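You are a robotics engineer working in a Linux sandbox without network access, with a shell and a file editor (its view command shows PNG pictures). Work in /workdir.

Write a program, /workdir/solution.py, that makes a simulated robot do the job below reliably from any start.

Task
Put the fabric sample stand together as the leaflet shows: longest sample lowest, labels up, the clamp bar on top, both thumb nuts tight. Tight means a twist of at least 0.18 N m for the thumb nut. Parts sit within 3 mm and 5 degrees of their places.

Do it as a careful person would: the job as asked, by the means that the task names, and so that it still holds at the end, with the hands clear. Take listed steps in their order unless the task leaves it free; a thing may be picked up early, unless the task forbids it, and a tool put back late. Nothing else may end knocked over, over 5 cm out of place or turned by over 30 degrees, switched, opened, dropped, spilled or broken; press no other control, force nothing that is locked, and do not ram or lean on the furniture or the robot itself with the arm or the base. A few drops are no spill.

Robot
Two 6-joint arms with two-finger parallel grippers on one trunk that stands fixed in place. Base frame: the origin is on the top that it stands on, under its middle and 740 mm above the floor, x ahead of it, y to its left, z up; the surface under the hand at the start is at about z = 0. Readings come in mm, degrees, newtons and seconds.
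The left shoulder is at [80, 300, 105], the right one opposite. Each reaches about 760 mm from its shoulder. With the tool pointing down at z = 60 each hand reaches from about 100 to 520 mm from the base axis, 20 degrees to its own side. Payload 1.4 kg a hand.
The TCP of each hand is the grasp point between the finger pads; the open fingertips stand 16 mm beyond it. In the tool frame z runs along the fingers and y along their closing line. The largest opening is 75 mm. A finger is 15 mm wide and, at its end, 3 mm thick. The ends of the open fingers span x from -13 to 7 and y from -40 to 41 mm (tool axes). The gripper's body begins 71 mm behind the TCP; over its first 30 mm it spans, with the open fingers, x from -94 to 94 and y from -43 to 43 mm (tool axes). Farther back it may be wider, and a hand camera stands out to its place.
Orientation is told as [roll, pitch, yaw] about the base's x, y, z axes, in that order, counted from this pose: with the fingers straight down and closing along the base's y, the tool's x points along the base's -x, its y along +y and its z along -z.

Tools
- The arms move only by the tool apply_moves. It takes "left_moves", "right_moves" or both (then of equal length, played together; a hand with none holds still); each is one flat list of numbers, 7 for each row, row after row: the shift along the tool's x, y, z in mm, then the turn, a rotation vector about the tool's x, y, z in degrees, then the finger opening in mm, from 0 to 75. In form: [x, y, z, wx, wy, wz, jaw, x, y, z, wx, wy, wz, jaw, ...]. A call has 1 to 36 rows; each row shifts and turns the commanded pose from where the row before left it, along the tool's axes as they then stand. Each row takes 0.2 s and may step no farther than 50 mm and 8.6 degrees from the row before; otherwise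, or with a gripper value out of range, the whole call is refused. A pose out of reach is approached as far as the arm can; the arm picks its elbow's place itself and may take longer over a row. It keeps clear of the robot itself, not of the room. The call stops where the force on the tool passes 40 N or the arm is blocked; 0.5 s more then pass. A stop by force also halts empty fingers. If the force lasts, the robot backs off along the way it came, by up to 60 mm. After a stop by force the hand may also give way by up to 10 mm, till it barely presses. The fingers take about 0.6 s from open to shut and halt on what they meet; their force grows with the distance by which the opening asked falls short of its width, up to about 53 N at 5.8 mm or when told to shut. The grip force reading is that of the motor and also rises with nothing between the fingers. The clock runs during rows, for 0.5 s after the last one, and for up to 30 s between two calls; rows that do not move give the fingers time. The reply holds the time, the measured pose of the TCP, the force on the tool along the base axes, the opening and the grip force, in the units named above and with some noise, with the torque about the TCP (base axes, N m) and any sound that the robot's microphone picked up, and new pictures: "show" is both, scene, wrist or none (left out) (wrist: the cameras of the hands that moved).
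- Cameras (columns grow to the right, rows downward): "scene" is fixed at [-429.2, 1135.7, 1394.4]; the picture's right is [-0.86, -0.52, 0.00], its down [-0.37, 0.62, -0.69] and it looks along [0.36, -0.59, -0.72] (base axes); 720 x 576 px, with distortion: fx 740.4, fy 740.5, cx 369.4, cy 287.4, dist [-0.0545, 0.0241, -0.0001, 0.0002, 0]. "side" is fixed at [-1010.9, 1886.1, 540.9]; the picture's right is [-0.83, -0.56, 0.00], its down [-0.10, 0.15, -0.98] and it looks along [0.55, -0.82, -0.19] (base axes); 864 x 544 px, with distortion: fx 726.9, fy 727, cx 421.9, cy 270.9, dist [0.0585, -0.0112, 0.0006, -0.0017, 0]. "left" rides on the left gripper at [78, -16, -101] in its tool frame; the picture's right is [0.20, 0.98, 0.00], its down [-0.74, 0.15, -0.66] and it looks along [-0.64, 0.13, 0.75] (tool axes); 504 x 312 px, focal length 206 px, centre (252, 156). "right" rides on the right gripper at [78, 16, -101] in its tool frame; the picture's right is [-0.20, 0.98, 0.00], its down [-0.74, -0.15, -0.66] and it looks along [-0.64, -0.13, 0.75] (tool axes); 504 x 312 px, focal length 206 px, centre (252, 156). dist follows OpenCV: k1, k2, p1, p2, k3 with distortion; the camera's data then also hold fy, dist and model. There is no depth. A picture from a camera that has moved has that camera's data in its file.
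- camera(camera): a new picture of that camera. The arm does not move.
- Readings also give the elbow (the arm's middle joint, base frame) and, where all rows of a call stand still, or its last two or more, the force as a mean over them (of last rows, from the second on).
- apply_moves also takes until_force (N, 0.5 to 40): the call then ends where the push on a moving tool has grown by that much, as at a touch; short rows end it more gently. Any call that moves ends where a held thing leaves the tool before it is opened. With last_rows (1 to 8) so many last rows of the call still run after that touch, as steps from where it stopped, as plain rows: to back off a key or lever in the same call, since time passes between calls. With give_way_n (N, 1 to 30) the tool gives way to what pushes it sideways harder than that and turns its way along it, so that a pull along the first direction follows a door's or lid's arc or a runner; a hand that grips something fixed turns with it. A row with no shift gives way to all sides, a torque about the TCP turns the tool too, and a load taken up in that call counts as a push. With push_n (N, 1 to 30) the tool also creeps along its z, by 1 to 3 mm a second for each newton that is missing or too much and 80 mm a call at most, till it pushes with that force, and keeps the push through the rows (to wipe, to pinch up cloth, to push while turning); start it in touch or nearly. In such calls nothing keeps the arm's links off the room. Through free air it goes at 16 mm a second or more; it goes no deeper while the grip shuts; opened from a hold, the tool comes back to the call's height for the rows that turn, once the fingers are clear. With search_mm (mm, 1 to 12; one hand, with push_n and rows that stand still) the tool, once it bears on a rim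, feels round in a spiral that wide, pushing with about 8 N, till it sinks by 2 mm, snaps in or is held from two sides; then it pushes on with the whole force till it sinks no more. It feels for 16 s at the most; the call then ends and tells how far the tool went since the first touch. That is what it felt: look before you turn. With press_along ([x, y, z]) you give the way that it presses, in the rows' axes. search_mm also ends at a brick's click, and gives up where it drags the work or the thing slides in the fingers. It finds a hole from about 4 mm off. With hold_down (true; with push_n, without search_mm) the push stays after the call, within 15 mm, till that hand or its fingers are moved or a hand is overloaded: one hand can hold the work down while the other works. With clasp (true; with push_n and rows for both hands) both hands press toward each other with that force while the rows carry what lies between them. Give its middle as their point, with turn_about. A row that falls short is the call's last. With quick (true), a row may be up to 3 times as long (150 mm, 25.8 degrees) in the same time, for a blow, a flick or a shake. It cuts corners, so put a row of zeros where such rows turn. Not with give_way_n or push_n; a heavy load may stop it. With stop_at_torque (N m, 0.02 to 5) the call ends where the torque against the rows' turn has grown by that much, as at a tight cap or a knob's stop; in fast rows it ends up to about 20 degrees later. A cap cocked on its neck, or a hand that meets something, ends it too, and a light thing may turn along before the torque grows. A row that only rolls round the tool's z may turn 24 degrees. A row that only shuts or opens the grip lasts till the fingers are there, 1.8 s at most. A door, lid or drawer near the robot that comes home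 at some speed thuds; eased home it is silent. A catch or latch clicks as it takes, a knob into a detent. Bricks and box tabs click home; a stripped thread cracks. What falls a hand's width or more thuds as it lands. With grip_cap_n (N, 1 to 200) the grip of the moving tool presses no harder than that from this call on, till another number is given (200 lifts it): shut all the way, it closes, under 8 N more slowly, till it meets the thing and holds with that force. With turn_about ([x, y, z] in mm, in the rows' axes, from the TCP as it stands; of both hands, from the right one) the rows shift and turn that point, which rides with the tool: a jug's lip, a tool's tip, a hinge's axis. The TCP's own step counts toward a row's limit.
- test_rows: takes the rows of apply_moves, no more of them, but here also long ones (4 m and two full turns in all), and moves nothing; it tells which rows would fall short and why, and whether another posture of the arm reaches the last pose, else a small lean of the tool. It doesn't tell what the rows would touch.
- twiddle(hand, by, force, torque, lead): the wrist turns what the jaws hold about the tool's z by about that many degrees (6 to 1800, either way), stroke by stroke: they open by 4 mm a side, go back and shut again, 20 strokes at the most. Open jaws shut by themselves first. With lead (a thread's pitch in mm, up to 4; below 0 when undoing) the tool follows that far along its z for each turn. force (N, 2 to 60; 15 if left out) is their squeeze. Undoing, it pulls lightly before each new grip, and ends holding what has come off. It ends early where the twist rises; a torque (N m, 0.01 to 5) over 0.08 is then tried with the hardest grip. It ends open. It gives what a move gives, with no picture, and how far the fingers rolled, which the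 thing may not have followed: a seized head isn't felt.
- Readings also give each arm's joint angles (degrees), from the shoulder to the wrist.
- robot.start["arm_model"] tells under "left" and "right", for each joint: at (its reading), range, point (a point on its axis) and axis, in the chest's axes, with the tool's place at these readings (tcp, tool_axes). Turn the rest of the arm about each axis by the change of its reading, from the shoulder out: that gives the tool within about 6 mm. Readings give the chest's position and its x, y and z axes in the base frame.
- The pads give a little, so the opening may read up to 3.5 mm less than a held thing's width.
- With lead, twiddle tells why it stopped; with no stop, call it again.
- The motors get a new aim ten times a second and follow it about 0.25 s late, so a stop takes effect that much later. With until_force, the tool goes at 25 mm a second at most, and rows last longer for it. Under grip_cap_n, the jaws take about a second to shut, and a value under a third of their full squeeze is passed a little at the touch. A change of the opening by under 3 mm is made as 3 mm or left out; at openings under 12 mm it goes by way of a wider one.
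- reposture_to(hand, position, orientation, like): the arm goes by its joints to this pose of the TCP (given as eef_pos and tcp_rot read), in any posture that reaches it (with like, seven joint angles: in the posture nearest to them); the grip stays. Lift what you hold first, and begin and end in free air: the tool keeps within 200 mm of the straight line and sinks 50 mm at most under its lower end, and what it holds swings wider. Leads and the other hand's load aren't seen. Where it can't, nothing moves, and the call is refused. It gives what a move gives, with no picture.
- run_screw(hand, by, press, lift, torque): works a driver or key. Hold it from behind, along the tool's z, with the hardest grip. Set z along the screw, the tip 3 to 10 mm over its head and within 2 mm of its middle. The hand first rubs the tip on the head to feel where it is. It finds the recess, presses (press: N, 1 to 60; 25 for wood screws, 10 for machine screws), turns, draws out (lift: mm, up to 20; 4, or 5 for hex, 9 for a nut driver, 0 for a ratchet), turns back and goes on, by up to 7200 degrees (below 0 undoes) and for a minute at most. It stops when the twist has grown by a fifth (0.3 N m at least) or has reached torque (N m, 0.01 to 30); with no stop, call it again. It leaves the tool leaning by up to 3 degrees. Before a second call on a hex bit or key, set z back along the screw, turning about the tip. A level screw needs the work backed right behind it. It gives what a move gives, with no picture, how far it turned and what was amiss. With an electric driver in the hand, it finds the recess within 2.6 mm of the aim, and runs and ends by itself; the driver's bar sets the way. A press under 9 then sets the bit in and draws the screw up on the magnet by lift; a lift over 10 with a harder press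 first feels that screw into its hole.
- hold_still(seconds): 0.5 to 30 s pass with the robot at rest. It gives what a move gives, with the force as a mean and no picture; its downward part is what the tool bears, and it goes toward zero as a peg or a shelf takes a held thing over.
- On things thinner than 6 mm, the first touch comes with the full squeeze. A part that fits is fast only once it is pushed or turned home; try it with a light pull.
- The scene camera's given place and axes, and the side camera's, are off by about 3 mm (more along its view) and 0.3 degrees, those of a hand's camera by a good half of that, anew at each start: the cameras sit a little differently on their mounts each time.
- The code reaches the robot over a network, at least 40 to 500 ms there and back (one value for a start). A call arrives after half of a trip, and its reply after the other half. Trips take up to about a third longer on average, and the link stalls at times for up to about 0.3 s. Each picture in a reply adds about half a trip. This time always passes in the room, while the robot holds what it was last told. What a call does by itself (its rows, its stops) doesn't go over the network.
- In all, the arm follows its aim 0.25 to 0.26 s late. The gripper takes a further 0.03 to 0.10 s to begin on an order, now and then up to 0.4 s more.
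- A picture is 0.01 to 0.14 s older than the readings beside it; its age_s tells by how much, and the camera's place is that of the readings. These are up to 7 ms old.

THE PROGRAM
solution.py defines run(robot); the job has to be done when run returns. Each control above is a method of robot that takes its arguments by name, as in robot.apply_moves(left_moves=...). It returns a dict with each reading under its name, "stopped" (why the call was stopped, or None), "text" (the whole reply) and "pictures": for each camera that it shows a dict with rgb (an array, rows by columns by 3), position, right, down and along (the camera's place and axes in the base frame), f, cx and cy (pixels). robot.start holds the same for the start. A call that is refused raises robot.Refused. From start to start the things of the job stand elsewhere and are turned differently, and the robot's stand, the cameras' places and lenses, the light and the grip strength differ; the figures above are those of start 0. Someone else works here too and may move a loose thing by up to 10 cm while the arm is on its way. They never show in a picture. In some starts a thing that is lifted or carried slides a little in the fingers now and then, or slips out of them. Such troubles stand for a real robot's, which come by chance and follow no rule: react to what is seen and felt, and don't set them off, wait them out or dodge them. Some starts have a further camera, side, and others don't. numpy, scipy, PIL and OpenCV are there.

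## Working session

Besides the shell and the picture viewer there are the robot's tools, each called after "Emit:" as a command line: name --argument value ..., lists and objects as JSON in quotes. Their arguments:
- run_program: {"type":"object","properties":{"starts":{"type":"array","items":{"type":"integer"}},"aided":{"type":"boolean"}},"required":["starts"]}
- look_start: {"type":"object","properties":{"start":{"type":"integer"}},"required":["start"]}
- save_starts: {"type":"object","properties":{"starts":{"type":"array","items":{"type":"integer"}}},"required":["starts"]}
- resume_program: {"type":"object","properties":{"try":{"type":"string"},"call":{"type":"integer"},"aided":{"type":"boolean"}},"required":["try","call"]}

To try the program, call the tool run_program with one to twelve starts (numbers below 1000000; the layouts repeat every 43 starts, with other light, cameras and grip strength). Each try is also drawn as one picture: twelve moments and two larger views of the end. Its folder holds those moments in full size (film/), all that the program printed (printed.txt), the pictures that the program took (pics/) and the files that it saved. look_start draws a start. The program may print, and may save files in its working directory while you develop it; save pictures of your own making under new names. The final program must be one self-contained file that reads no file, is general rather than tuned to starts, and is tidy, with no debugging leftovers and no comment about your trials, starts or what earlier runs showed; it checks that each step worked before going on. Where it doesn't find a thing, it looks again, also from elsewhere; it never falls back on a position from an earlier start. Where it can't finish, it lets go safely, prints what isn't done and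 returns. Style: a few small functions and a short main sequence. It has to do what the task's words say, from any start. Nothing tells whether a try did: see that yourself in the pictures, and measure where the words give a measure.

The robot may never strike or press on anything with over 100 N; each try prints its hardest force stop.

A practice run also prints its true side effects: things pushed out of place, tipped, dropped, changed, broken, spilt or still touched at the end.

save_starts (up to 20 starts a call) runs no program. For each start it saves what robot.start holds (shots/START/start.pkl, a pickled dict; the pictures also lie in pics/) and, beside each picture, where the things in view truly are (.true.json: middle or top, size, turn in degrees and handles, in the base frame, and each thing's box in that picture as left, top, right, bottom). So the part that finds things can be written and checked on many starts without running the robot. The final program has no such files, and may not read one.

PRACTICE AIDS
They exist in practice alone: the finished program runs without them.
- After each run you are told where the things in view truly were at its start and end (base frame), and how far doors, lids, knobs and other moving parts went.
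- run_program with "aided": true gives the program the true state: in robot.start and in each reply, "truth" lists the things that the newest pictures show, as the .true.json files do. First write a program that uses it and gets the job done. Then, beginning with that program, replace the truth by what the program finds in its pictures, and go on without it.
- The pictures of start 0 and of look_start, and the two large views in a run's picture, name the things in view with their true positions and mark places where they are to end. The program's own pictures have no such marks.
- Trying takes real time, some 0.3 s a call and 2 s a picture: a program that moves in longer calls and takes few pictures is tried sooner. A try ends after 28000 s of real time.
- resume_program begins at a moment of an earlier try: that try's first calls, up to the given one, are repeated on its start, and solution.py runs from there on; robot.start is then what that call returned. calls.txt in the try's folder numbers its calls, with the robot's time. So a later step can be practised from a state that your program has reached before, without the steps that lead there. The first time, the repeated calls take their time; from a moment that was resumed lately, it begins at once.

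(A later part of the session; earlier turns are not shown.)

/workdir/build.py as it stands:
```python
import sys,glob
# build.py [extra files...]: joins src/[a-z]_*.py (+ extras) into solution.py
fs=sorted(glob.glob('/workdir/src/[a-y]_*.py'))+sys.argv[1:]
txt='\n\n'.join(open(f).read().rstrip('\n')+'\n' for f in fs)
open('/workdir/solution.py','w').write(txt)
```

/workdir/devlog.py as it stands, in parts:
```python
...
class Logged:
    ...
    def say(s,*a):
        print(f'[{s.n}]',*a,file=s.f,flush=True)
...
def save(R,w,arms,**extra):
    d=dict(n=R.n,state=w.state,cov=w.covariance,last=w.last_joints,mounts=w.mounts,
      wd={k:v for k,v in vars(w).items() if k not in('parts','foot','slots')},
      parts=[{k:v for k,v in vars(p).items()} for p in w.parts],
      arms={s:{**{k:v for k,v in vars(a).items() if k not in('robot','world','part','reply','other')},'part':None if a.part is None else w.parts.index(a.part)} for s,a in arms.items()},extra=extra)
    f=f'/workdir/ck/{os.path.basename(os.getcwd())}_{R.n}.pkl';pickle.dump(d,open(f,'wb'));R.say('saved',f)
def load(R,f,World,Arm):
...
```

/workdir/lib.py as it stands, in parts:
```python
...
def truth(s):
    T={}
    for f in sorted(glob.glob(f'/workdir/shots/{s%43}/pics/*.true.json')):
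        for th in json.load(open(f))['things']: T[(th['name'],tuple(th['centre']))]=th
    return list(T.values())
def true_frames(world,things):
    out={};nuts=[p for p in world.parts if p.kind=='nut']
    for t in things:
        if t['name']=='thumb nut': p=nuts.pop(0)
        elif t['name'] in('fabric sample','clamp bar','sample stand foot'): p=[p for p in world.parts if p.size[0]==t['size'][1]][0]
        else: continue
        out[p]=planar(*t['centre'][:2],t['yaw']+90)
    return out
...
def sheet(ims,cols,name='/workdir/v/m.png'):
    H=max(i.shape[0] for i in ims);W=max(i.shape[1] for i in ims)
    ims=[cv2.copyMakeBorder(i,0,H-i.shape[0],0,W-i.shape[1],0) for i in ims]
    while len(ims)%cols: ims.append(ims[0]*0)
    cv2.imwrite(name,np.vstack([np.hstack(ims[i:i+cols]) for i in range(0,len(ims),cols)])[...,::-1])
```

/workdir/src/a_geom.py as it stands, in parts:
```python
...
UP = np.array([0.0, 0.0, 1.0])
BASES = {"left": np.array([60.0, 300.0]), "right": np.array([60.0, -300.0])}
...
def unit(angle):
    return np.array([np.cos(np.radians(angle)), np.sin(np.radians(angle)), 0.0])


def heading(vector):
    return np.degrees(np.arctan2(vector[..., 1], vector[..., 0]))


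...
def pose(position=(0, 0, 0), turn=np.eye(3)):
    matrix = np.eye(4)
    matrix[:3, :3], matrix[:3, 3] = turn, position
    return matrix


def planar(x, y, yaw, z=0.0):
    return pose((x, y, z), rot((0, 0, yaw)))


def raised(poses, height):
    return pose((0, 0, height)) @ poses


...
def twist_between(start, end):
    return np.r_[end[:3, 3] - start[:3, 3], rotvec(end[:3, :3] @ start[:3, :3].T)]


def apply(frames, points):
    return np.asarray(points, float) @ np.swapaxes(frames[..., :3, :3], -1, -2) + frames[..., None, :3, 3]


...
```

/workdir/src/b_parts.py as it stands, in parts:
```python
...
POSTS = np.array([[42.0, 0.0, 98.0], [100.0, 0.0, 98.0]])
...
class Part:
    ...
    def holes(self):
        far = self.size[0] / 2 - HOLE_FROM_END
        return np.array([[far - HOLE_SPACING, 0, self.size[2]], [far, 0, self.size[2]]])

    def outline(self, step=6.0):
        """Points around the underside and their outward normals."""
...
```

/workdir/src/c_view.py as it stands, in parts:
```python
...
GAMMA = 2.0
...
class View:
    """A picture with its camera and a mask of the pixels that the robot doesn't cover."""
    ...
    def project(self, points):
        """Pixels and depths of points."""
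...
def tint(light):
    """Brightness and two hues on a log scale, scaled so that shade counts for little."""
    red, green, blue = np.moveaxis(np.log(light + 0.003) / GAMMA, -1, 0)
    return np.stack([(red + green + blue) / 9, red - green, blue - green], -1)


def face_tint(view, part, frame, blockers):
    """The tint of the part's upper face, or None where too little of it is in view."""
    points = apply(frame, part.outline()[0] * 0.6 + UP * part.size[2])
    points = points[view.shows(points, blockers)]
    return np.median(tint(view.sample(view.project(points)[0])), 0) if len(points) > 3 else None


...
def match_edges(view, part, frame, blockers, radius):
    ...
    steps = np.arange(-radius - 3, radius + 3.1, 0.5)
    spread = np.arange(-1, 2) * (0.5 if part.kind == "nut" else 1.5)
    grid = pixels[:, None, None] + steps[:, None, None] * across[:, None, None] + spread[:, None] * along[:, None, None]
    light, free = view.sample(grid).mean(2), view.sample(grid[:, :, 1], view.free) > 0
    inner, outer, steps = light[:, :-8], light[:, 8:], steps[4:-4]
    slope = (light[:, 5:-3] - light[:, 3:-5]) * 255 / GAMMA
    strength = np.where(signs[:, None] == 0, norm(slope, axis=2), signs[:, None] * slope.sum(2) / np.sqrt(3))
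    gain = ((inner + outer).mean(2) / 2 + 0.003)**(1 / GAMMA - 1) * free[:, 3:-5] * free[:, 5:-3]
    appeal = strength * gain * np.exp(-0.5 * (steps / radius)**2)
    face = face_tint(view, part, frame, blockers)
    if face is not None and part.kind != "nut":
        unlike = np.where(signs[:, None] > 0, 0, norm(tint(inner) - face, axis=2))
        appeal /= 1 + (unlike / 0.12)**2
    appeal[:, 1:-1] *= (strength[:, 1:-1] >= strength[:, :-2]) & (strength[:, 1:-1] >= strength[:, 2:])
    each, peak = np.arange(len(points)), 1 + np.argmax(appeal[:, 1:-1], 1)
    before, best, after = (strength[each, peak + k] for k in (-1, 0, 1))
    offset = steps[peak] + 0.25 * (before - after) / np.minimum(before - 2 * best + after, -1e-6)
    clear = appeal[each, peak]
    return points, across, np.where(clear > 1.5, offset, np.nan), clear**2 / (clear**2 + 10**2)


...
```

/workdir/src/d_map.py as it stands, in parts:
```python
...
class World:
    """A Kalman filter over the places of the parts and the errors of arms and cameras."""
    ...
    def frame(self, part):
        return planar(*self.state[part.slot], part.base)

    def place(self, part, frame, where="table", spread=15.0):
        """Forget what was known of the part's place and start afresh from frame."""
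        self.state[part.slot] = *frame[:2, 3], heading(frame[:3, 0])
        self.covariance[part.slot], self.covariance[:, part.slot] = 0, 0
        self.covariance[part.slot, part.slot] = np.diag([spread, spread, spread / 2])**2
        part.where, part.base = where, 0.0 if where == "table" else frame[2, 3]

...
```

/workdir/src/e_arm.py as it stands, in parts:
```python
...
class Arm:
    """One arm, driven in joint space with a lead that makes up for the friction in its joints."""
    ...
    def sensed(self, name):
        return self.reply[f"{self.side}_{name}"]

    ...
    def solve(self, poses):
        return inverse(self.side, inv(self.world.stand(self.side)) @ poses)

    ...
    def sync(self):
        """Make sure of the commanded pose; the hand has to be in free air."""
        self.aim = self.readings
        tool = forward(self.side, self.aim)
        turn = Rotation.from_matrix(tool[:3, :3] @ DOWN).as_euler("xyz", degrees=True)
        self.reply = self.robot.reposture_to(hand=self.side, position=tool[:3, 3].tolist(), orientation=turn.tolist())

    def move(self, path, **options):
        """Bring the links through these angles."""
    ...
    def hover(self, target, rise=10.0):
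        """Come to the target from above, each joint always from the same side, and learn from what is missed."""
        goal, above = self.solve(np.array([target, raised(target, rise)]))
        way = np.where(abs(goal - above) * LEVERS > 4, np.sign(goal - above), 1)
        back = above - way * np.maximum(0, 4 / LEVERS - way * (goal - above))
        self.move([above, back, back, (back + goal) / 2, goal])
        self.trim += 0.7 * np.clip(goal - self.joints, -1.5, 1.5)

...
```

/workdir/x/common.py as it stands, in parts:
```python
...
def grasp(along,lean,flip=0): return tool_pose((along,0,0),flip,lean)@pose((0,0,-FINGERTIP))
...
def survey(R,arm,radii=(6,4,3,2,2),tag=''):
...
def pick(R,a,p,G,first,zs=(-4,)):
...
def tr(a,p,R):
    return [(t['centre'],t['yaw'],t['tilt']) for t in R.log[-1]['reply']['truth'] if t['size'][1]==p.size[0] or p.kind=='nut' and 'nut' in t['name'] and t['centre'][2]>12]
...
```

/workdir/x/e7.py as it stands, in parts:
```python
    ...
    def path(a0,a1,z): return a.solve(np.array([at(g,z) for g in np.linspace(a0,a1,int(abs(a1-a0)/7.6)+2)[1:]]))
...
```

View /workdir/v/m.png

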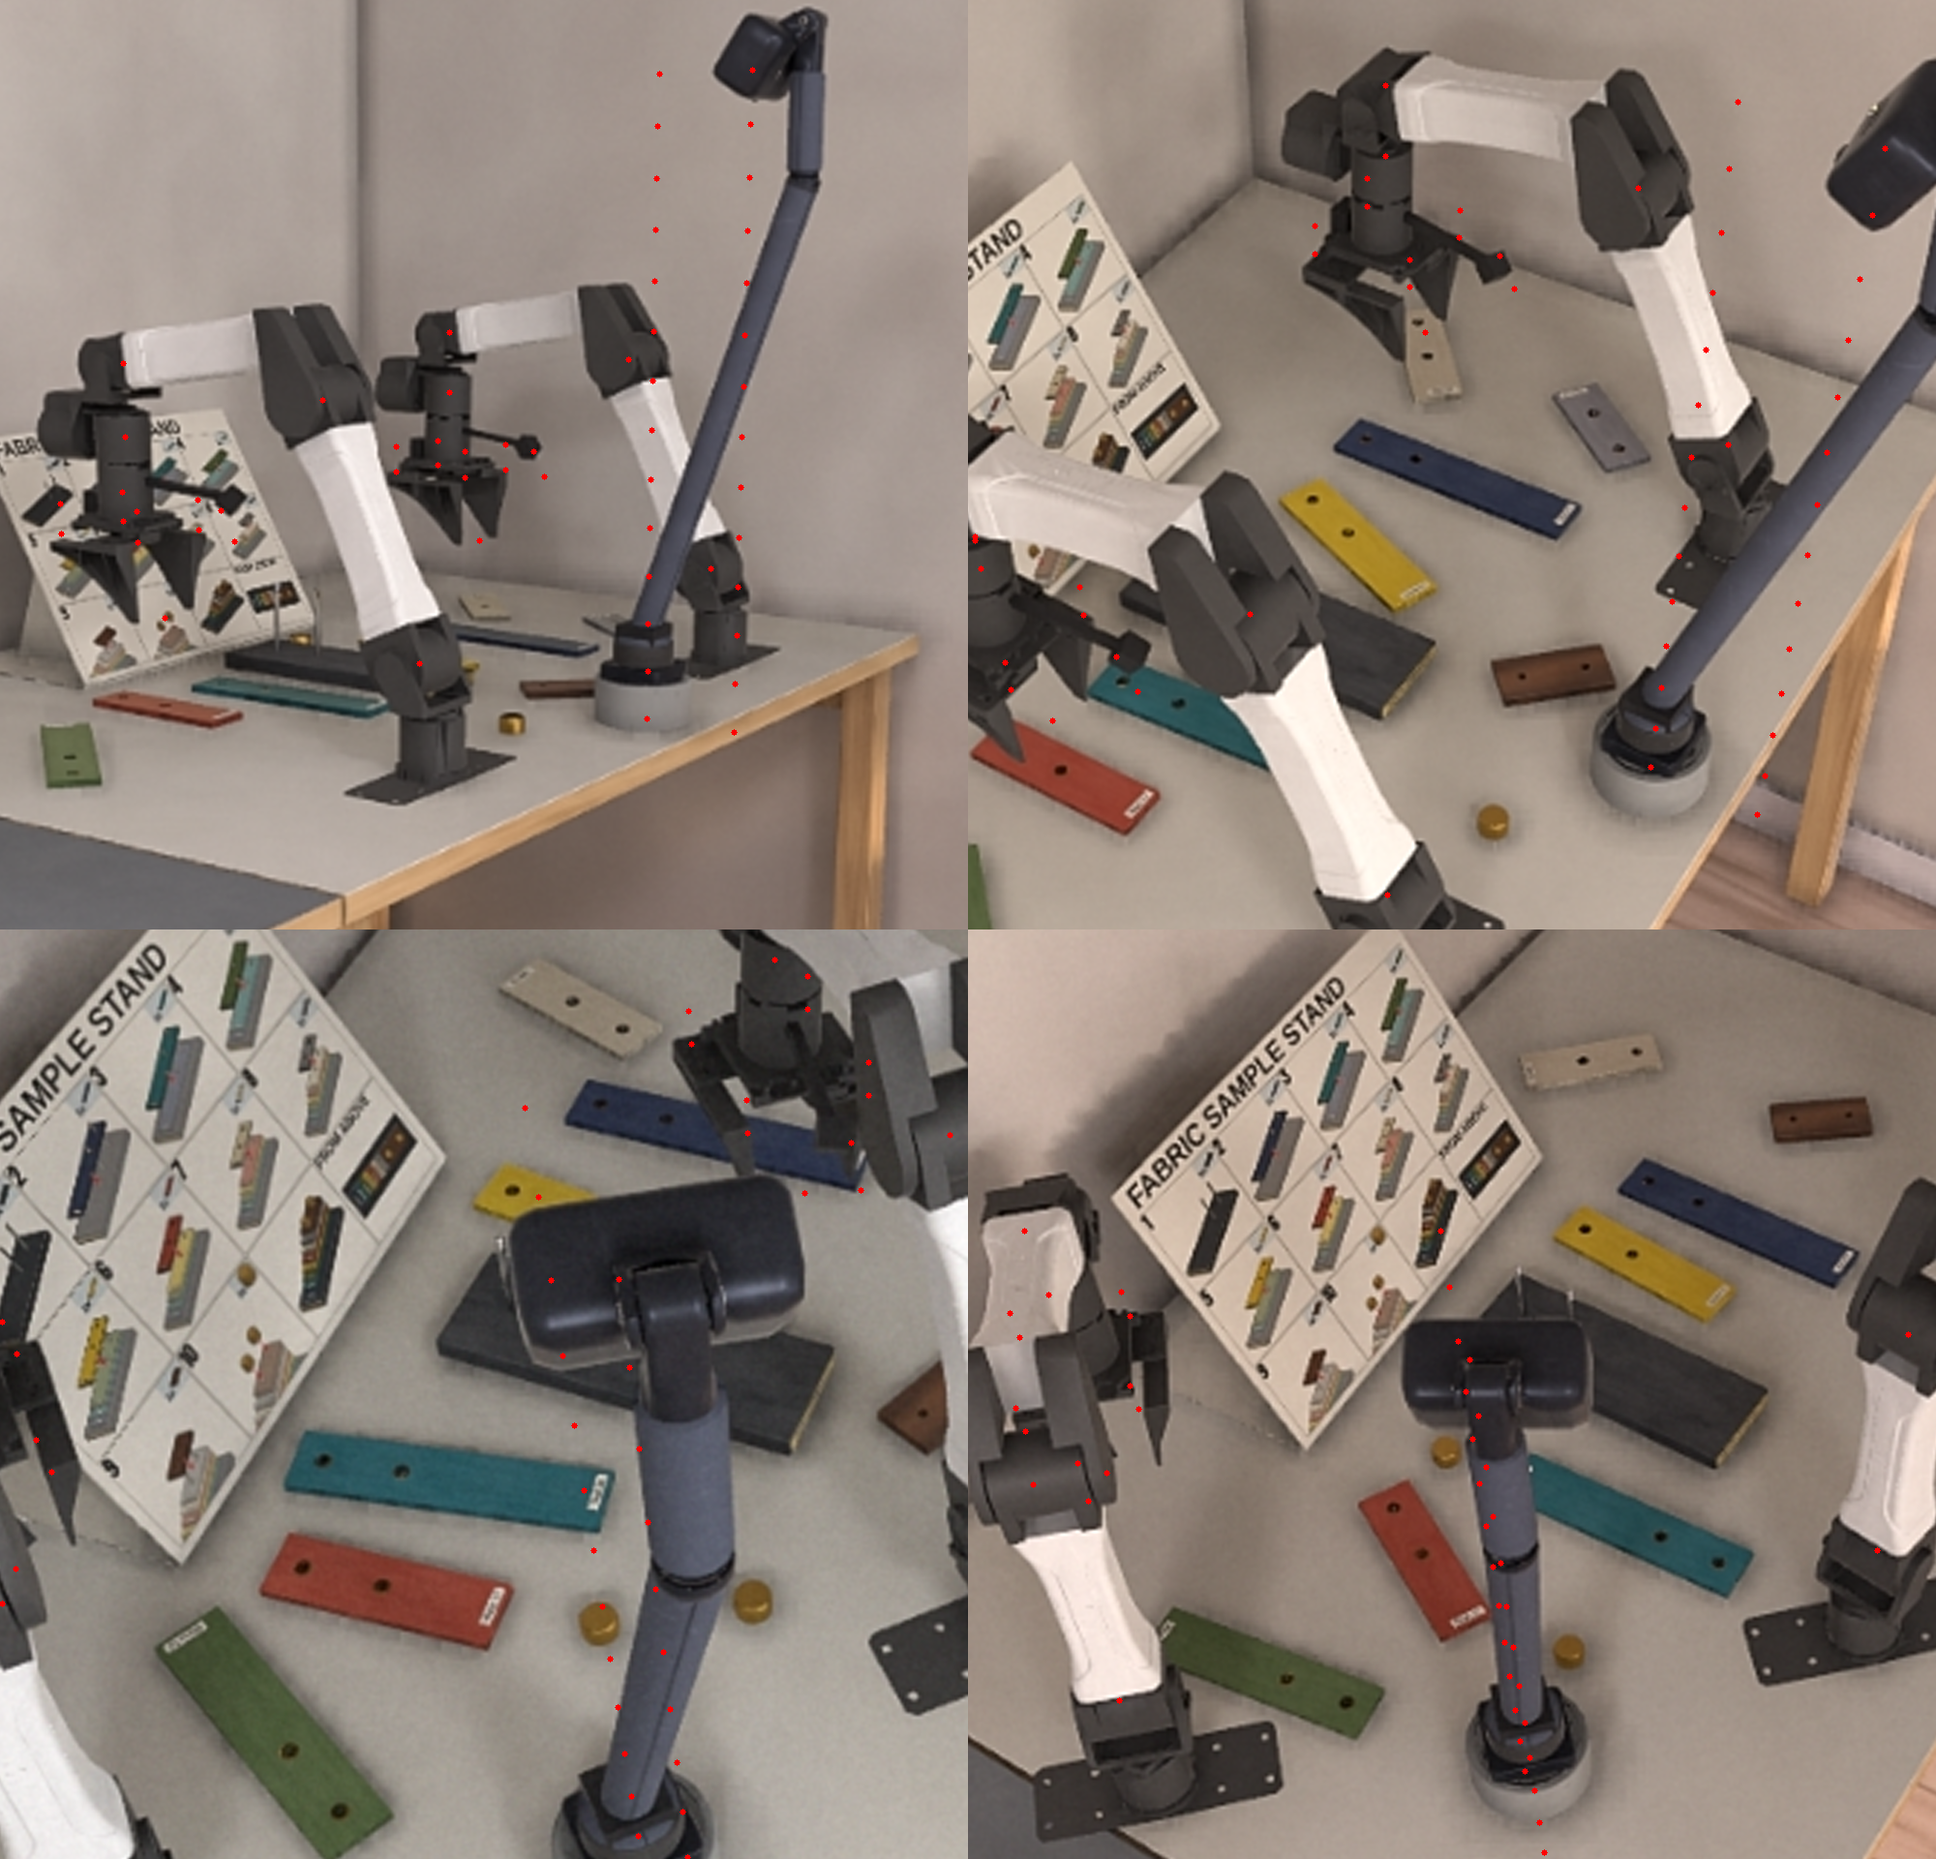

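```bash
cd /workdir && python3 - <<'E'
import sys;sys.path.insert(0,'/workdir')
from lib import *
ims=[]
for s,name in ((0,'side'),(3,'scene'),(18,'scene'),(34,'scene'),(12,'scene'),(27,'scene')):
    st=pickle.load(open(f'shots/{s}/start.pkl','rb'));v=View(name,st['pictures'][name])
    im=cv2.resize(v.picture['rgb'],None,fx=2,fy=2,interpolation=cv2.INTER_CUBIC)
    t=[t for t in truth(s) if 'leaflet' in t['name']][0];F=planar(*t['centre'][:2],t['yaw']+90)
    P=apply(F,list(product((-96.5,96.5),(-210,210),(0,265)))+[[35,-210,265],[35,210,265]])
    uv=v.project(np.array(P,float))[0]*2+.5
    for u in uv: cv2.circle(im,tuple(np.int32(u)),3,(255,0,0),-1)
    c=np.int32(uv.mean(0))
    x0=max(0,c[0]-330);y0=max(0,c[1]-330)
    ims.append(im[y0:y0+660,x0:x0+660])
sheet(ims,3)
for s in range(43):
    T=truth(s);f=[t for t in T if 'foot' in t['name']];l=[t for t in T if 'leaflet' in t['name']]
    if not f or not l: print(s,'missing');continue
    F=planar(*f[0]['centre'][:2],f[0]['yaw']+90);Lf=planar(*l[0]['centre'][:2],l[0]['yaw']+90);r=inv(F)@Lf
    print(s,f[0]['centre'][:2],f[0]['yaw']+90,r[:2,3].round(),round(heading(r[:3,0])),len(T),end=' | ' if s%2==0 else '\n')
E
```

```text
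0 [365.0, 20.0] 0.0 [297.   2.] 0 12 | 1 [365.0, -30.0] 0.0 [321.   8.] 1 12
2 [365.0, -30.0] 0.0 [313. -24.] -1 12 | 3 [365.0, 20.0] 0.0 [309.  27.] 3 12
4 [315.0, 20.0] 0.0 [290.   0.] -1 12 | 5 [365.0, 120.0] 0.0 [322.  73.] 1 12
6 [365.0, -80.0] 0.0 [291.  84.] 3 14 | 7 [365.0, 120.0] 0.0 [305. -14.] -5 12
8 [365.0, 20.0] 0.0 [302.  32.] 4 12 | 9 [365.0, 20.0] 0.0 [304. -71.] -5 12
10 [365.0, -80.0] 0.0 [317.  53.] 0 14 | 11 [315.0, 120.0] 0.0 [316.   9.] 1 12
12 [365.0, 120.0] 0.0 [305.   8.] 0 12 | 13 [365.0, -180.0] 0.0 [298.  -6.] 3 16
14 missing
15 [365.0, 70.0] 0.0 [319.  32.] -2 12
16 [365.0, -180.0] 0.0 [291. -70.] -9 16 | 17 [365.0, -180.0] 0.0 [320.   1.] 0 13
18 [385.0, -152.0] 45.0 [320.  71.] 1 12 | 19 [365.0, 20.0] 0.0 [314.   0.] 0 12
20 [365.0, 120.0] 0.0 [321. -13.] 0 12 | 21 [315.0, -30.0] 0.0 [317.  26.] 0 12
22 [365.0, -180.0] 0.0 [305. -36.] -5 15 | 23 [365.0, -80.0] 0.0 [316.  23.] 1 13
24 [365.0, -80.0] 0.0 [314.   0.] 0 14 | 25 [365.0, -30.0] 0.0 [307. -86.] -5 12
26 [365.0, -180.0] 0.0 [317.  34.] 1 13 | 27 [365.0, -80.0] 0.0 [296.  46.] 1 14
28 [365.0, -180.0] 0.0 [314.  -6.] -2 14 | 29 [315.0, 170.0] 0.0 [311.  15.] 1 12
30 [365.0, -80.0] 0.0 [312. -81.] 0 12 | 31 [365.0, -80.0] 0.0 [314.   0.] 0 14
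32 [365.0, -30.0] 0.0 [316.  -8.] -2 12 | 33 [365.0, -80.0] 0.0 [314.   0.] 0 14
34 [385.0, -152.0] 45.0 [300.  16.] 3 12 | 35 [315.0, 120.0] 0.0 [292.   4.] -1 12
36 [365.0, 20.0] 0.0 [315.   8.] -2 12 | 37 [365.0, 20.0] 0.0 [320. -10.] -1 12
38 [365.0, -80.0] 0.0 [314.   0.] 0 13 | 39 [365.0, 120.0] 0.0 [316.  13.] -2 12
40 [385.0, -81.0] 45.0 [314.   0.] 0 12 | 41 [365.0, -80.0] 0.0 [318. -21.] -1 14
42 [315.0, 20.0] 0.0 [287. -28.] -2 12 | 
```

View /workdir/v/m.png

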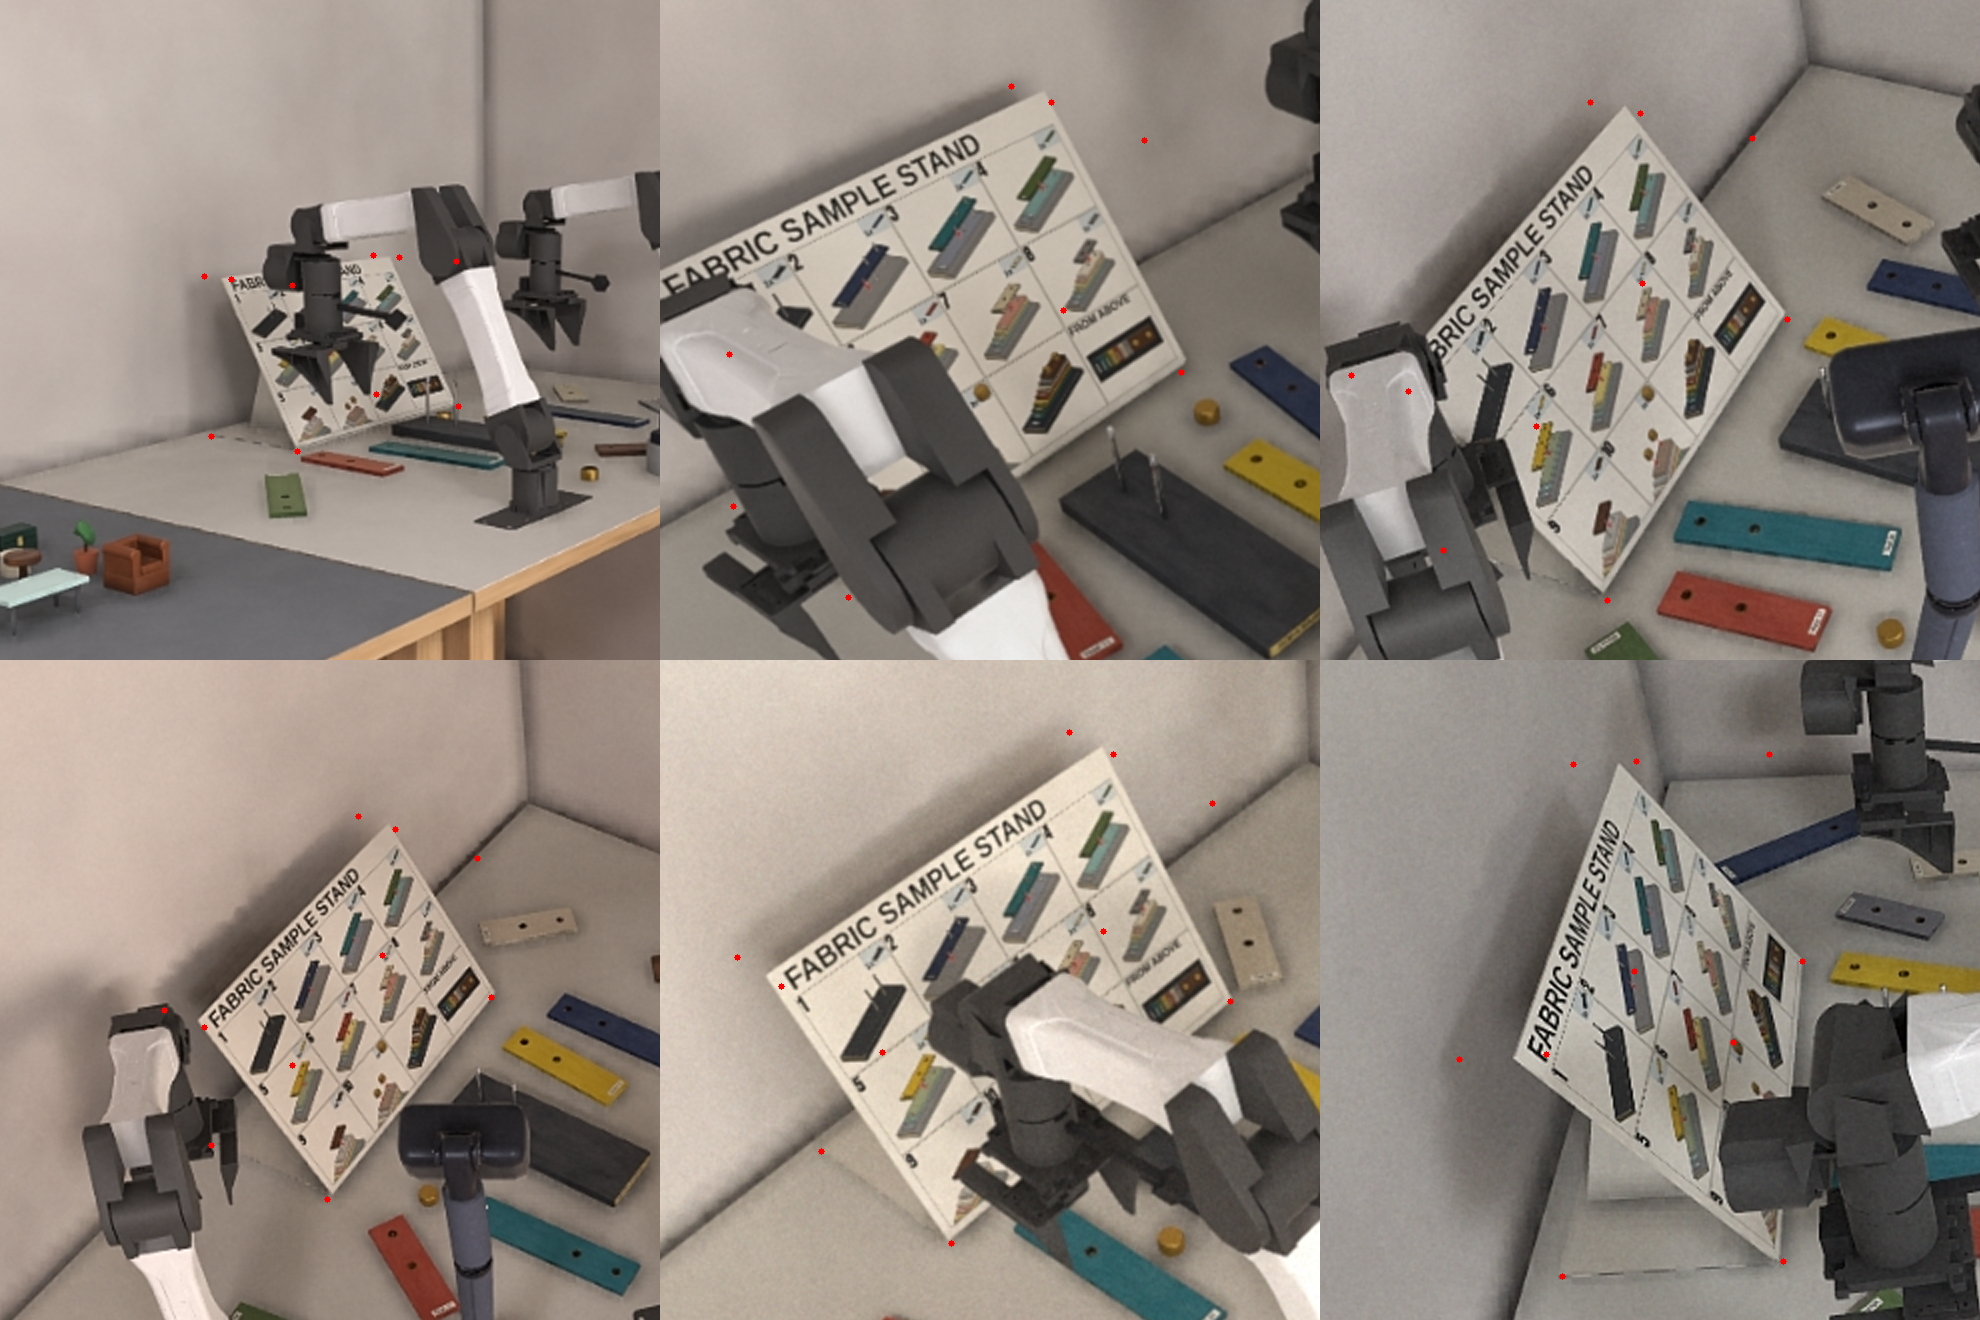

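```bash
cd /workdir && python3 - <<'E'
import sys;sys.path.insert(0,'/workdir')
from lib import *
w=World(pickle.load(open('shots/0/start.pkl','rb')))
for s in range(43):
    T=truth(s)
    ex=[(t['name'],[int(c) for c in t['centre']],int(t['size'][2])) for t in T if t['name'] not in('fabric sample','clamp bar','thumb nut','sample stand foot','sample stand leaflet')]
    Fs=true_frames(w,T);l=[t for t in T if 'leaflet' in t['name']]
    near=[]
    if l:
      Lf=planar(*l[0]['centre'][:2],l[0]['yaw']+90)
      for p,F in Fs.items():
        P=apply(inv(Lf)@F,p.outline()[0]);d=norm(np.maximum(abs(P[:,:2])-[96.5,210],0),axis=1).min()
        Q=apply(inv(Fs[w.foot])@F,p.outline()[0])
        if Q[:,0].max()>185 or d<25: near.append((p.name[:4],int(d),(inv(Fs[w.foot])@F)[:2,3].round().astype(int).tolist()))
    print(s,len(Fs),near,min(ex,key=lambda e:norm(e[1])) if ex else '')
E
```

```text
0 11 [] 
1 11 [('yell', 30, [101, -133]), ('grey', 192, [143, -404])] 
2 11 [('beig', 101, [156, -392])] 
3 11 [] 
4 11 [('yell', 23, [73, -103])] 
5 11 [('beig', 127, [186, -337])] 
6 11 [('gree', 33, [148, 392])] ('model tree', [340, 720, 32], 64)
7 11 [('red ', 125, [148, 335]), ('beig', 67, [120, -333])] 
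8 11 [] 
9 11 [('beig', 84, [135, -422]), ('seco', 49, [225, 209])] 
10 11 [] ('model tree', [340, 720, 32], 64)
11 11 [('yell', 33, [93, -122]), ('beig', 94, [227, -324]), ('seco', 27, [179, 18])] 
12 11 [('red ', 100, [103, 322]), ('beig', 20, [255, -284])] 
13 11 [('beig', 53, [182, -337])] ('model armchair', [255, 620, 26], 53)
14 11 [] ('model armchair', [255, 620, 26], 53)
15 11 [('gree', 131, [90, 370]), ('yell', 17, [104, -130]), ('red ', 42, [102, 255])] 
16 11 [('seco', 95, [186, 253])] ('model armchair', [255, 620, 26], 53)
17 11 [('gree', 130, [109, 366]), ('clam', 132, [184, -373])] ('model trunk', [475, 620, 16], 31)
18 11 [('teal', 26, [79, 150]), ('gree', 47, [98, 373]), ('beig', 176, [202, -344])] 
19 11 [('beig', 113, [234, -379]), ('seco', 55, [185, 271])] 
20 11 [('yell', 37, [91, -117]), ('red ', 65, [145, 242]), ('grey', 163, [154, -417])] 
21 11 [('yell', 21, [104, -143]), ('red ', 57, [141, 355]), ('grey', 133, [193, -369])] 
22 11 [('beig', 80, [156, -385])] ('model armchair', [255, 620, 26], 53)
23 11 [('beig', 122, [155, -368])] ('model trunk', [475, 720, 16], 31)
24 11 [] ('model tree', [340, 720, 32], 64)
25 11 [] 
26 11 [('beig', 142, [112, -354]), ('seco', 27, [179, 92])] ('model trunk', [475, 620, 16], 31)
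27 11 [('navy', 164, [212, -418])] ('model tree', [340, 720, 32], 64)
28 11 [('seco', 34, [174, 119])] ('model tree', [340, 620, 32], 64)
29 11 [('beig', 59, [166, -321])] 
30 11 [('seco', 137, [214, 280])] 
31 11 [] ('model tree', [340, 720, 32], 64)
32 11 [('teal', 35, [72, 126]), ('gree', 132, [93, 332]), ('beig', 129, [185, -408])] 
33 11 [('seco', 26, [178, 46])] ('model tree', [340, 720, 32], 64)
34 11 [('gree', 192, [79, 424]), ('beig', 80, [252, -342])] 
35 11 [('yell', 17, [81, -140]), ('beig', 98, [261, -372]), ('seco', 24, [161, 188])] 
36 11 [('beig', 114, [202, -346])] 
37 11 [('gree', 158, [166, 379]), ('beig', 117, [170, -377]), ('firs', 32, [179, 72])] 
38 11 [('seco', 80, [190, 300])] ('model trunk', [475, 720, 16], 31)
39 11 [('beig', 113, [190, -380]), ('firs', 28, [182, 147]), ('seco', 31, [175, 28])] 
40 11 [('navy', 46, [69, -274])] 
41 11 [('red ', 74, [174, 303])] ('model tree', [340, 720, 32], 64)
42 11 [('yell', 52, [219, -315]), ('red ', 95, [197, 366])] 
```

```bash
cd /workdir && python3 - <<'E'
import re
s=open('src/c_view.py').read()
s=s.replace('''    """Brightness and two hues on a log scale, scaled so that shade counts for little."""
    red, green, blue = np.moveaxis(np.log(light + 0.003) / GAMMA, -1, 0)
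    return np.stack([(red + green + blue) / 9, red - green, blue - green], -1)
''','''    """Brightness and two hues, scaled so that shade counts for little."""
    red, green, blue = np.moveaxis(light**(1 / GAMMA), -1, 0)
    grey = (red + green + blue) / 3 + 0.03
    return np.stack([np.log(grey) / 3, (red - green) / grey, (blue - green) / grey], -1)
''')
s=s.replace('''    appeal = strength * gain * np.exp(-0.5 * (steps / radius)**2)
    face = face_tint(view, part, frame, blockers)
    if face is not None and part.kind != "nut":
        unlike = np.where(signs[:, None] > 0, 0, norm(tint(inner) - face, axis=2))
        appeal /= 1 + (unlike / 0.12)**2
''','''    contrast = np.maximum(strength * gain, 0)
    appeal = contrast / (contrast + 12) * np.exp(-0.5 * (steps / radius)**2)
    face = face_tint(view, part, frame, blockers)
    if face is not None and part.kind != "nut":
        unlike = norm(tint(inner) - face, axis=2) / (0.06 + 0.25 * norm(tint(outer) - face, axis=2))
        appeal /= 1 + np.where(signs[:, None] > 0, 0, unlike)**2
''')
s=s.replace('''    clear = appeal[each, peak]
    return points, across, np.where(clear > 1.5, offset, np.nan), clear**2 / (clear**2 + 10**2)
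''','''    clear = appeal[each, peak]
    return points, across, np.where(clear > 0.1, offset, np.nan), clear / 0.7
''')
open('src/c_view.py','w').write(s)
E
python3 t/hold2.py
```

```text
10 navy sample tool in part [43.59 -1.08  4.29] [-0.01 -0.19  0.56] rms 0.11 40 (40, np.float64(1.0)) holes [array([ 0.52, -0.09])]
13 navy sample tool in part [42.65 -1.    4.66] [-0.08 -0.21  0.59] rms 0.21 41 (41, np.float64(1.0)) holes [array([ 0.34, -0.07])]
70 teal sample tool in part [50.15  1.89  1.35] [ 0.11 -0.5   0.48] rms 0.14 37 (37, np.float64(1.0)) holes [array([-0.15,  0.07]), array([-1. , -0.1])]
73 teal sample tool in part [50.79  1.96  1.3 ] [ 0.14 -0.34  0.51] rms 0.17 34 (34, np.float64(1.0)) holes [array([0.35, 0.14]), array([-0.54,  0.21])]
93 red sample tool in part [24.76  1.77  1.94] [ 0.24 -0.71  0.83] rms 0.1 36 (36, np.float64(1.0)) holes [array([-1.05, -0.21]), array([-0.54, -0.28])]
96 red sample tool in part [25.38  1.92  1.8 ] [ 0.06 -0.73  0.8 ] rms 0.23 35 (36, np.float64(1.0)) holes [array([-0.02, -0.01]), array([-0.28, -0.4 ])]
    [ 0.02 -0.07 -0.03 -0.03  0.04  1.21 -0.   -0.07  0.    0.08 -0.05 -0.12 -0.05  0.06  0.14 -0.05  0.15  0.04]
    [ 0.04 -0.01 -0.13  0.02  0.34 -0.02  0.31  0.01 -0.14]
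    [ 0.03 -0.05  0.05 -0.09 -0.05  0.    0.03 -0.1 ]
126 yellow sample tool in part [38.04 -1.07  4.68] [-0.19  0.06  1.07] rms 0.07 35 (35, np.float64(1.0)) holes [array([-0.35, -0.39]), array([ 0.31, -0.42])]
129 yellow sample tool in part [39.44 -1.29  4.28] [-0.2   0.19  0.92] rms 0.18 35 (35, np.float64(1.0)) holes [array([ 0.65, -0.64]), array([ 0.59, -0.24])]
    [-0.02 -0.03 -0.26  0.27  0.32  0.35 -0.09 -0.11  0.02  0.08]
    [-0.04 -0.06 -0.14  0.11  0.07  0.05 -0.01  0.08  0.01 -0.01 -0.42  0.08 -0.31  0.36  0.1  -0.04]
    [-0.01 -0.05 -0.08 -0.04  0.01 -0.02 -0.02  0.56 -0.07]
```

```bash
cd /workdir && cat > x/e8.py <<'E'
def main(R):
    w=World(R.start)
    for p,F in lib.true_frames(w,lib.truth(0)).items(): w.place(p,F,spread=1.0)
    arms={s:Arm(R,w,s) for s in BASES}
    for a in arms.values(): a.sync()
    a=arms['right'];p=w.parts[4];G=grasp(25,20)
    pick(R,a,p,G,True,(-3,))
    goal=w.frame(w.foot)@pose((POSTS[1,0]-p.holes[1,0],0,0))
    a.move([a.solve(pose((0,-105,115))@goal@inv(a.hold))]);survey(R,a);R.say('est',a.load[:3,3],tr(a,p,R))
    goal=w.frame(w.foot)@pose((POSTS[1,0]-p.holes[1,0],0,0))
    a.move([a.solve(raised(goal,116)@inv(a.hold))])
    save(R,w,arms)
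    def rep(tag):
        d=apply(a.load,p.holes*[1,1,0])-apply(w.frame(w.foot),POSTS)
        R.say(tag,d.mean(0),twist_between(goal,a.load)[3:],tr(a,p,R),a.sensed('ft_force'))
    def T(x,y,z): return pose((x,y,98+z))@goal@inv(a.hold)
    x0,y0=0,8
    for i in range(3):
        a.trim*=0;a.hover(T(x0,y0,6));rep('hover')
    a.trim*=0
    a.move([a.solve(T(x0,y0,z)) for z in (2,-2,-6)]);rep('press')
    for r in (2,4):
      for ang in range(0,360,45):
        a.move([a.solve(T(x0+r*unit(g)[0],y0+r*unit(g)[1],-6)) for g in (ang-22,ang)]);rep(f'{r} {ang} {r*unit(ang)[:2]+[x0,y0]}')
    a.move([a.solve(T(x0,y0,12))]);rep('up');survey(R,a)
E
python3 build.py x/common.py x/e8.py
```

```text
(no output)
```

Emit:
run_program --starts '[0]' --aided true

```text
start 0: the program ran to its end; ended at 46 s after 36 calls; force stops 0; side effects: samples yellow is still touched; picture: runs/018_start0/film.png
truly, at the start (base frame, mm): fabric sample middle [326.0, -241.0, 4.0], turned -90.0 degrees; fabric sample middle [351.0, 142.0, 4.0], turned -87.0 degrees; fabric sample middle [382.0, 447.0, 4.0], turned 46.0 degrees; fabric sample middle [361.0, -112.0, 4.0], turned -113.0 degrees; fabric sample middle [425.0, 258.0, 4.0], turned -91.0 degrees; fabric sample middle [448.0, -393.0, 4.0], turned -140.0 degrees; fabric sample middle [239.0, -382.0, 4.0], turned 53.0 degrees; clamp bar middle [121.0, -56.0, 5.0], turned 132.0 degrees; thumb nut middle [84.0, 121.0, 9.0], turned -24.0 degrees; thumb nut middle [500.0, -70.0, 9.0], turned -24.0 degrees; sample stand foot middle [365.0, 20.0, 49.0], turned -90.0 degrees; sample stand leaflet middle [662.0, 22.0, 133.0], turned -90.0 degrees
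truly, at the end (base frame, mm): fabric sample middle [326.0, -241.0, 4.0], turned -90.0 degrees; fabric sample middle [351.0, 142.0, 4.0], turned -87.0 degrees; fabric sample middle [382.0, 447.0, 4.0], turned 46.0 degrees; fabric sample middle [394.0, 27.0, 111.0], turned -90.0 degrees; fabric sample middle [425.0, 258.0, 4.0], turned -91.0 degrees; fabric sample middle [448.0, -393.0, 4.0], turned -140.0 degrees; fabric sample middle [239.0, -382.0, 4.0], turned 53.0 degrees; clamp bar middle [121.0, -56.0, 5.0], turned 132.0 degrees; thumb nut middle [84.0, 121.0, 9.0], turned -24.0 degrees; thumb nut middle [500.0, -70.0, 9.0], turned -24.0 degrees; sample stand foot middle [365.0, 20.0, 49.0], turned -90.0 degrees; sample stand leaflet middle [662.0, 22.0, 133.0], turned -90.0 degrees
```

```bash
cd /workdir && cut -c1-200 $(ls -d runs/* | tail -1)/dbg.txt | sed 's/\.0,/,/g;s/\.0\]/]/g'
```

```text
[4] tool change [-4.11  0.84  1.85  0.13  0.16  0.  ] [('foot', 41, 0.83), ('navy', 98, 0.99), ('yell', 45, 1.0), ('beig', 71, 0.92), ('grey', 19, 0.84), ('seco', 30, 0.9)]
[6] tool change [-0.   -0.96 -0.26 -0.07 -0.24 -0.16] [('foot', 34, 0.97), ('navy', 62, 0.98), ('yell', 55, 1.0), ('beig', 28, 0.86), ('seco', 6, 1.0)]
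[7] hover [ 0.08  0.05  1.45  0.07 -0.1   0.21]
[8] down -3 [-1.28 -0.53  3.47 -0.15  0.24  0.4 ] [-1.1, 0.2, 8.2]
[9] grip 49.0 53.0 [-1.18 -0.73  3.47 -0.18  0.15  0.61]
[10] hold change [-1.31  0.02 -0.67  1.34 -0.64 -0.54] (37, np.float64(1.0))
[10] tool change [ 0.11 -0.81  0.53 -0.12  0.02  0.06] [('foot', 34, 0.76), ('navy', 53, 1.0), ('beig', 47, 0.87), ('seco', 12, 0.92)]
[13] hold change [-1.4   0.69  0.86  0.69  0.03  0.29] (36, np.float64(1.0))
[13] tool change [ 1.18 -1.38 -0.35  0.08  0.17 -0.12] [('foot', 51, 0.94), ('navy', 56, 0.98), ('teal', 21, 1.0), ('beig', 67, 0.85)]
[13] est [390.13 -85.94 113.64] [([391, -86, 116], -90, 2)]
[14] saved /workdir/ck/018_start0_14.pkl
[15] hover [ 1.52  8.54 15.69] [ 0.78 -0.88  0.17] [([395, 30, 114], -90, 2)] [1, 1.1, 0.6]
[16] hover [1.59 6.13 3.78] [-0.17 -0.41  0.72] [([395, 27, 101], -89, 3)] [1.4, 2.6, 2.2]
[17] hover [1.65 5.84 3.6 ] [ 0.21 -0.49  0.57] [([395, 27, 101], -90, 3)] [2.2, 2.3, 2.4]
[18] press [0.48 7.5  3.34] [ 1.08 -1.35  0.67] [([395, 27, 101], -90, 2)] [3.7, 0.9, 4.6]
[19] 2 0 [2. 8.] [1.15 6.9  2.23] [ 0.84 -1.03  0.57] [([395, 27, 101], -90, 2)] [-1.4, -2.9, 0.7]
[20] 2 45 [1.41 9.41] [0.71 7.42 2.2 ] [ 0.87 -0.99  0.49] [([395, 27, 101], -90, 2)] [-1.3, -2.6, 1.6]
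[21] 2 90 [ 0. 10.] [0.03 8.48 2.98] [ 0.89 -0.97  0.52] [([395, 27, 101], -90, 2)] [3.1, 0.4, 4.4]
[22] 2 135 [-1.41  9.41] [0.97 7.55 3.28] [ 0.48 -1.77  0.4 ] [([395, 27, 101], -90, 3)] [2.1, 1.4, 5.6]
[23] 2 180 [-2.  8.] [1.15 7.24 3.41] [ 0.94 -1.86  0.24] [([395, 27, 101], -90, 3)] [1.3, 1.3, 4.9]
[24] 2 225 [-1.41  6.59] [1.22 7.09 3.38] [ 1.13 -1.75  0.21] [([395, 27, 101], -90, 3)] [-0.7, 0.1, 2]
[25] 2 270 [-0.  6.] [1.32 6.84 2.69] [ 1.4  -1.45  0.11] [([395, 27, 101], -90, 2)] [-3.2, -2.2, 1.5]
[26] 2 315 [1.41 6.59] [1.69 6.62 2.46] [ 1.21 -1.23  0.05] [([395, 27, 101], -90, 2)] [-3.5, -3.6, 0.6]
[27] 4 0 [4. 8.] [1.55 6.97 2.37] [ 0.83 -0.83  0.19] [([395, 28, 101], -90, 2)] [-0.1, -1.1, 1.9]
[28] 4 45 [ 2.83 10.83] [1.29 7.47 2.37] [ 0.83 -0.82  0.22] [([395, 28, 101], -90, 2)] [-2.7, -2.6, 1.3]
[29] 4 90 [ 0. 12.] [ 0.96 11.97  3.4 ] [ 1.27 -1.45  0.14] [([395, 32, 101], -90, 2)] [-0.1, -0.5, -0.4]
[30] 4 135 [-2.83 10.83] [ 0.76 12.34  3.61] [ 1.5  -2.14  0.06] [([395, 33, 101], -90, 3)] [2.2, 1.2, 5.3]
[31] 4 180 [-4.  8.] [ 0.81 12.33  3.48] [ 1.86 -2.04  0.01] [([395, 33, 101], -90, 3)] [1.8, 1.5, 5.3]
[32] 4 225 [-2.83  5.17] [ 1.73 11.18  3.57] [ 2.43 -2.4  -0.16] [([395, 33, 101], -90, 2)] [2.8, 1.8, 4.8]
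[33] 4 270 [-0.  4.] [ 2.25 10.36  2.78] [ 2.4  -2.02  0.92] [([394, 32, 101], -89, 2)] [-1.8, -0.1, 2.9]
[34] 4 315 [2.83 5.17] [3.32 9.27 2.56] [ 2.11 -1.64  0.68] [([394, 32, 101], -89, 2)] [-3.4, -1.1, 0.8]
[35] up [ 0.89  8.05 13.81] [ 0.89 -1.18  0.38] [([395, 29, 112], -90, 2)] [-1.6, -2.5, -1.2]
[36] hold change [-1.5  -1.32 -0.17 -0.04  0.28  0.03] (37, np.float64(0.8918918918918919))
[36] tool change [-0.77  0.62  0.16  0.05 -0.08  0.07] [('navy', 30, 0.97), ('teal', 36, 1.0), ('red ', 41, 0.51), ('seco', 21, 0.81)]
```

```bash
cd /workdir && cat > x/e9.py <<'E'
import time
def main(R):
    w,arms,_=load(R,'018_start0_14',World,Arm)
    a=arms['right'];p=a.part
    goal=w.frame(w.foot)@pose((POSTS[1,0]-p.holes[1,0],0,0))
    def D(): return (apply(a.load,p.holes*[1,1,0])-apply(w.frame(w.foot),POSTS)).mean(0)
    def T(x,y,z): return pose((x,y,98+z))@goal@inv(a.hold)
    t=np.arange(1,35)
    rad=unit(heading(goal[:2,3]-BASES['right']));tan=np.cross(UP,rad)
    pats={
     'liss':np.c_[np.minimum(3+t/4,7)*np.sin(t*.62),np.minimum(3+t/4,7)*np.sin(t*.83+1),0*t-5],
     'rast':8*np.sin(t*.8)[:,None]*tan+np.interp(t,[0,10,34],[0,-4,5])[:,None]*rad-5*UP,
     'peck':np.c_[t/7*np.cos(t*.5),t/7*np.sin(t*.5),np.where(t%4<2,-9,-1)],
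    }
    offs=[(0,0),(2,0),(0,2),(-2,0),(0,-2),(2.5,2.5),(-2.5,2.5),(2.5,-2.5),(-2.5,-2.5)]
    for o in offs:
      for k,P in pats.items():
        t0=time.time();a.trim*=0
        a.move([a.solve(T(*o,z)) for z in (8,4,0,-3,-5)],rest=2);d0=D()
        a.move([a.solve(T(*(np.array([*o,0])+q))) for q in P]+[a.solve(T(*o,-12))]);d1=D();t1=tr(a,p,R)
        a.move([a.solve(T(*o,18))],rest=2)
        R.say(k,o,'land',d0,'end',d1,'OK' if d1[2]<-3 else '--',t1,round(time.time()-t0))
    survey(R,a)
E
python3 build.py x/common.py x/e9.py
```

```text
(no output)
```

Emit:
resume_program --try "018_start0" --call 14 --aided true

```text
start 0: the program crashed; ended at 176 s after 43 calls; force stops 1, the hardest at 40 N; side effects: samples yellow is still touched; picture: runs/019_start0/film.png
truly, at the start (base frame, mm): fabric sample middle [326.0, -241.0, 4.0], turned -90.0 degrees; fabric sample middle [351.0, 142.0, 4.0], turned -87.0 degrees; fabric sample middle [382.0, 447.0, 4.0], turned 46.0 degrees; fabric sample middle [361.0, -112.0, 4.0], turned -113.0 degrees; fabric sample middle [425.0, 258.0, 4.0], turned -91.0 degrees; fabric sample middle [448.0, -393.0, 4.0], turned -140.0 degrees; fabric sample middle [239.0, -382.0, 4.0], turned 53.0 degrees; clamp bar middle [121.0, -56.0, 5.0], turned 132.0 degrees; thumb nut middle [84.0, 121.0, 9.0], turned -24.0 degrees; thumb nut middle [500.0, -70.0, 9.0], turned -24.0 degrees; sample stand foot middle [365.0, 20.0, 49.0], turned -90.0 degrees; sample stand leaflet middle [662.0, 22.0, 133.0], turned -90.0 degrees
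truly, at the end (base frame, mm): fabric sample middle [326.0, -241.0, 4.0], turned -90.0 degrees; fabric sample middle [351.0, 142.0, 4.0], turned -87.0 degrees; fabric sample middle [382.0, 447.0, 4.0], turned 46.0 degrees; fabric sample middle [391.0, 20.0, 109.0], turned -89.0 degrees; fabric sample middle [425.0, 258.0, 4.0], turned -91.0 degrees; fabric sample middle [448.0, -393.0, 4.0], turned -140.0 degrees; fabric sample middle [239.0, -382.0, 4.0], turned 53.0 degrees; clamp bar middle [121.0, -56.0, 5.0], turned 132.0 degrees; thumb nut middle [84.0, 121.0, 9.0], turned -24.0 degrees; thumb nut middle [500.0, -70.0, 9.0], turned -24.0 degrees; sample stand foot middle [365.0, 20.0, 49.0], turned -90.0 degrees; sample stand leaflet middle [662.0, 22.0, 133.0], turned -90.0 degrees
Traceback (most recent call last):
  File "solution.py", line 651, in run
    try: main(R)
         ~~~~^^^
  File "solution.py", line 702, in main
    a.move([a.solve(T(*o,z)) for z in (8,4,0,-3,-5)],rest=2);d0=D()
    ~~~~~~^^^^^^^^^^^^^^^^^^^^^^^^^^^^^^^^^^^^^^^^^^^^^^^^^^
  File "solution.py", line 580, in move
    self.play(aims, **options)
    ~~~~~~~~~^^^^^^^^^^^^^^^^^
  File "solution.py", line 564, in play
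    raise Trouble(f"the {self.side} arm was stopped")
<run_path>.Trouble: the right arm was stopped
```

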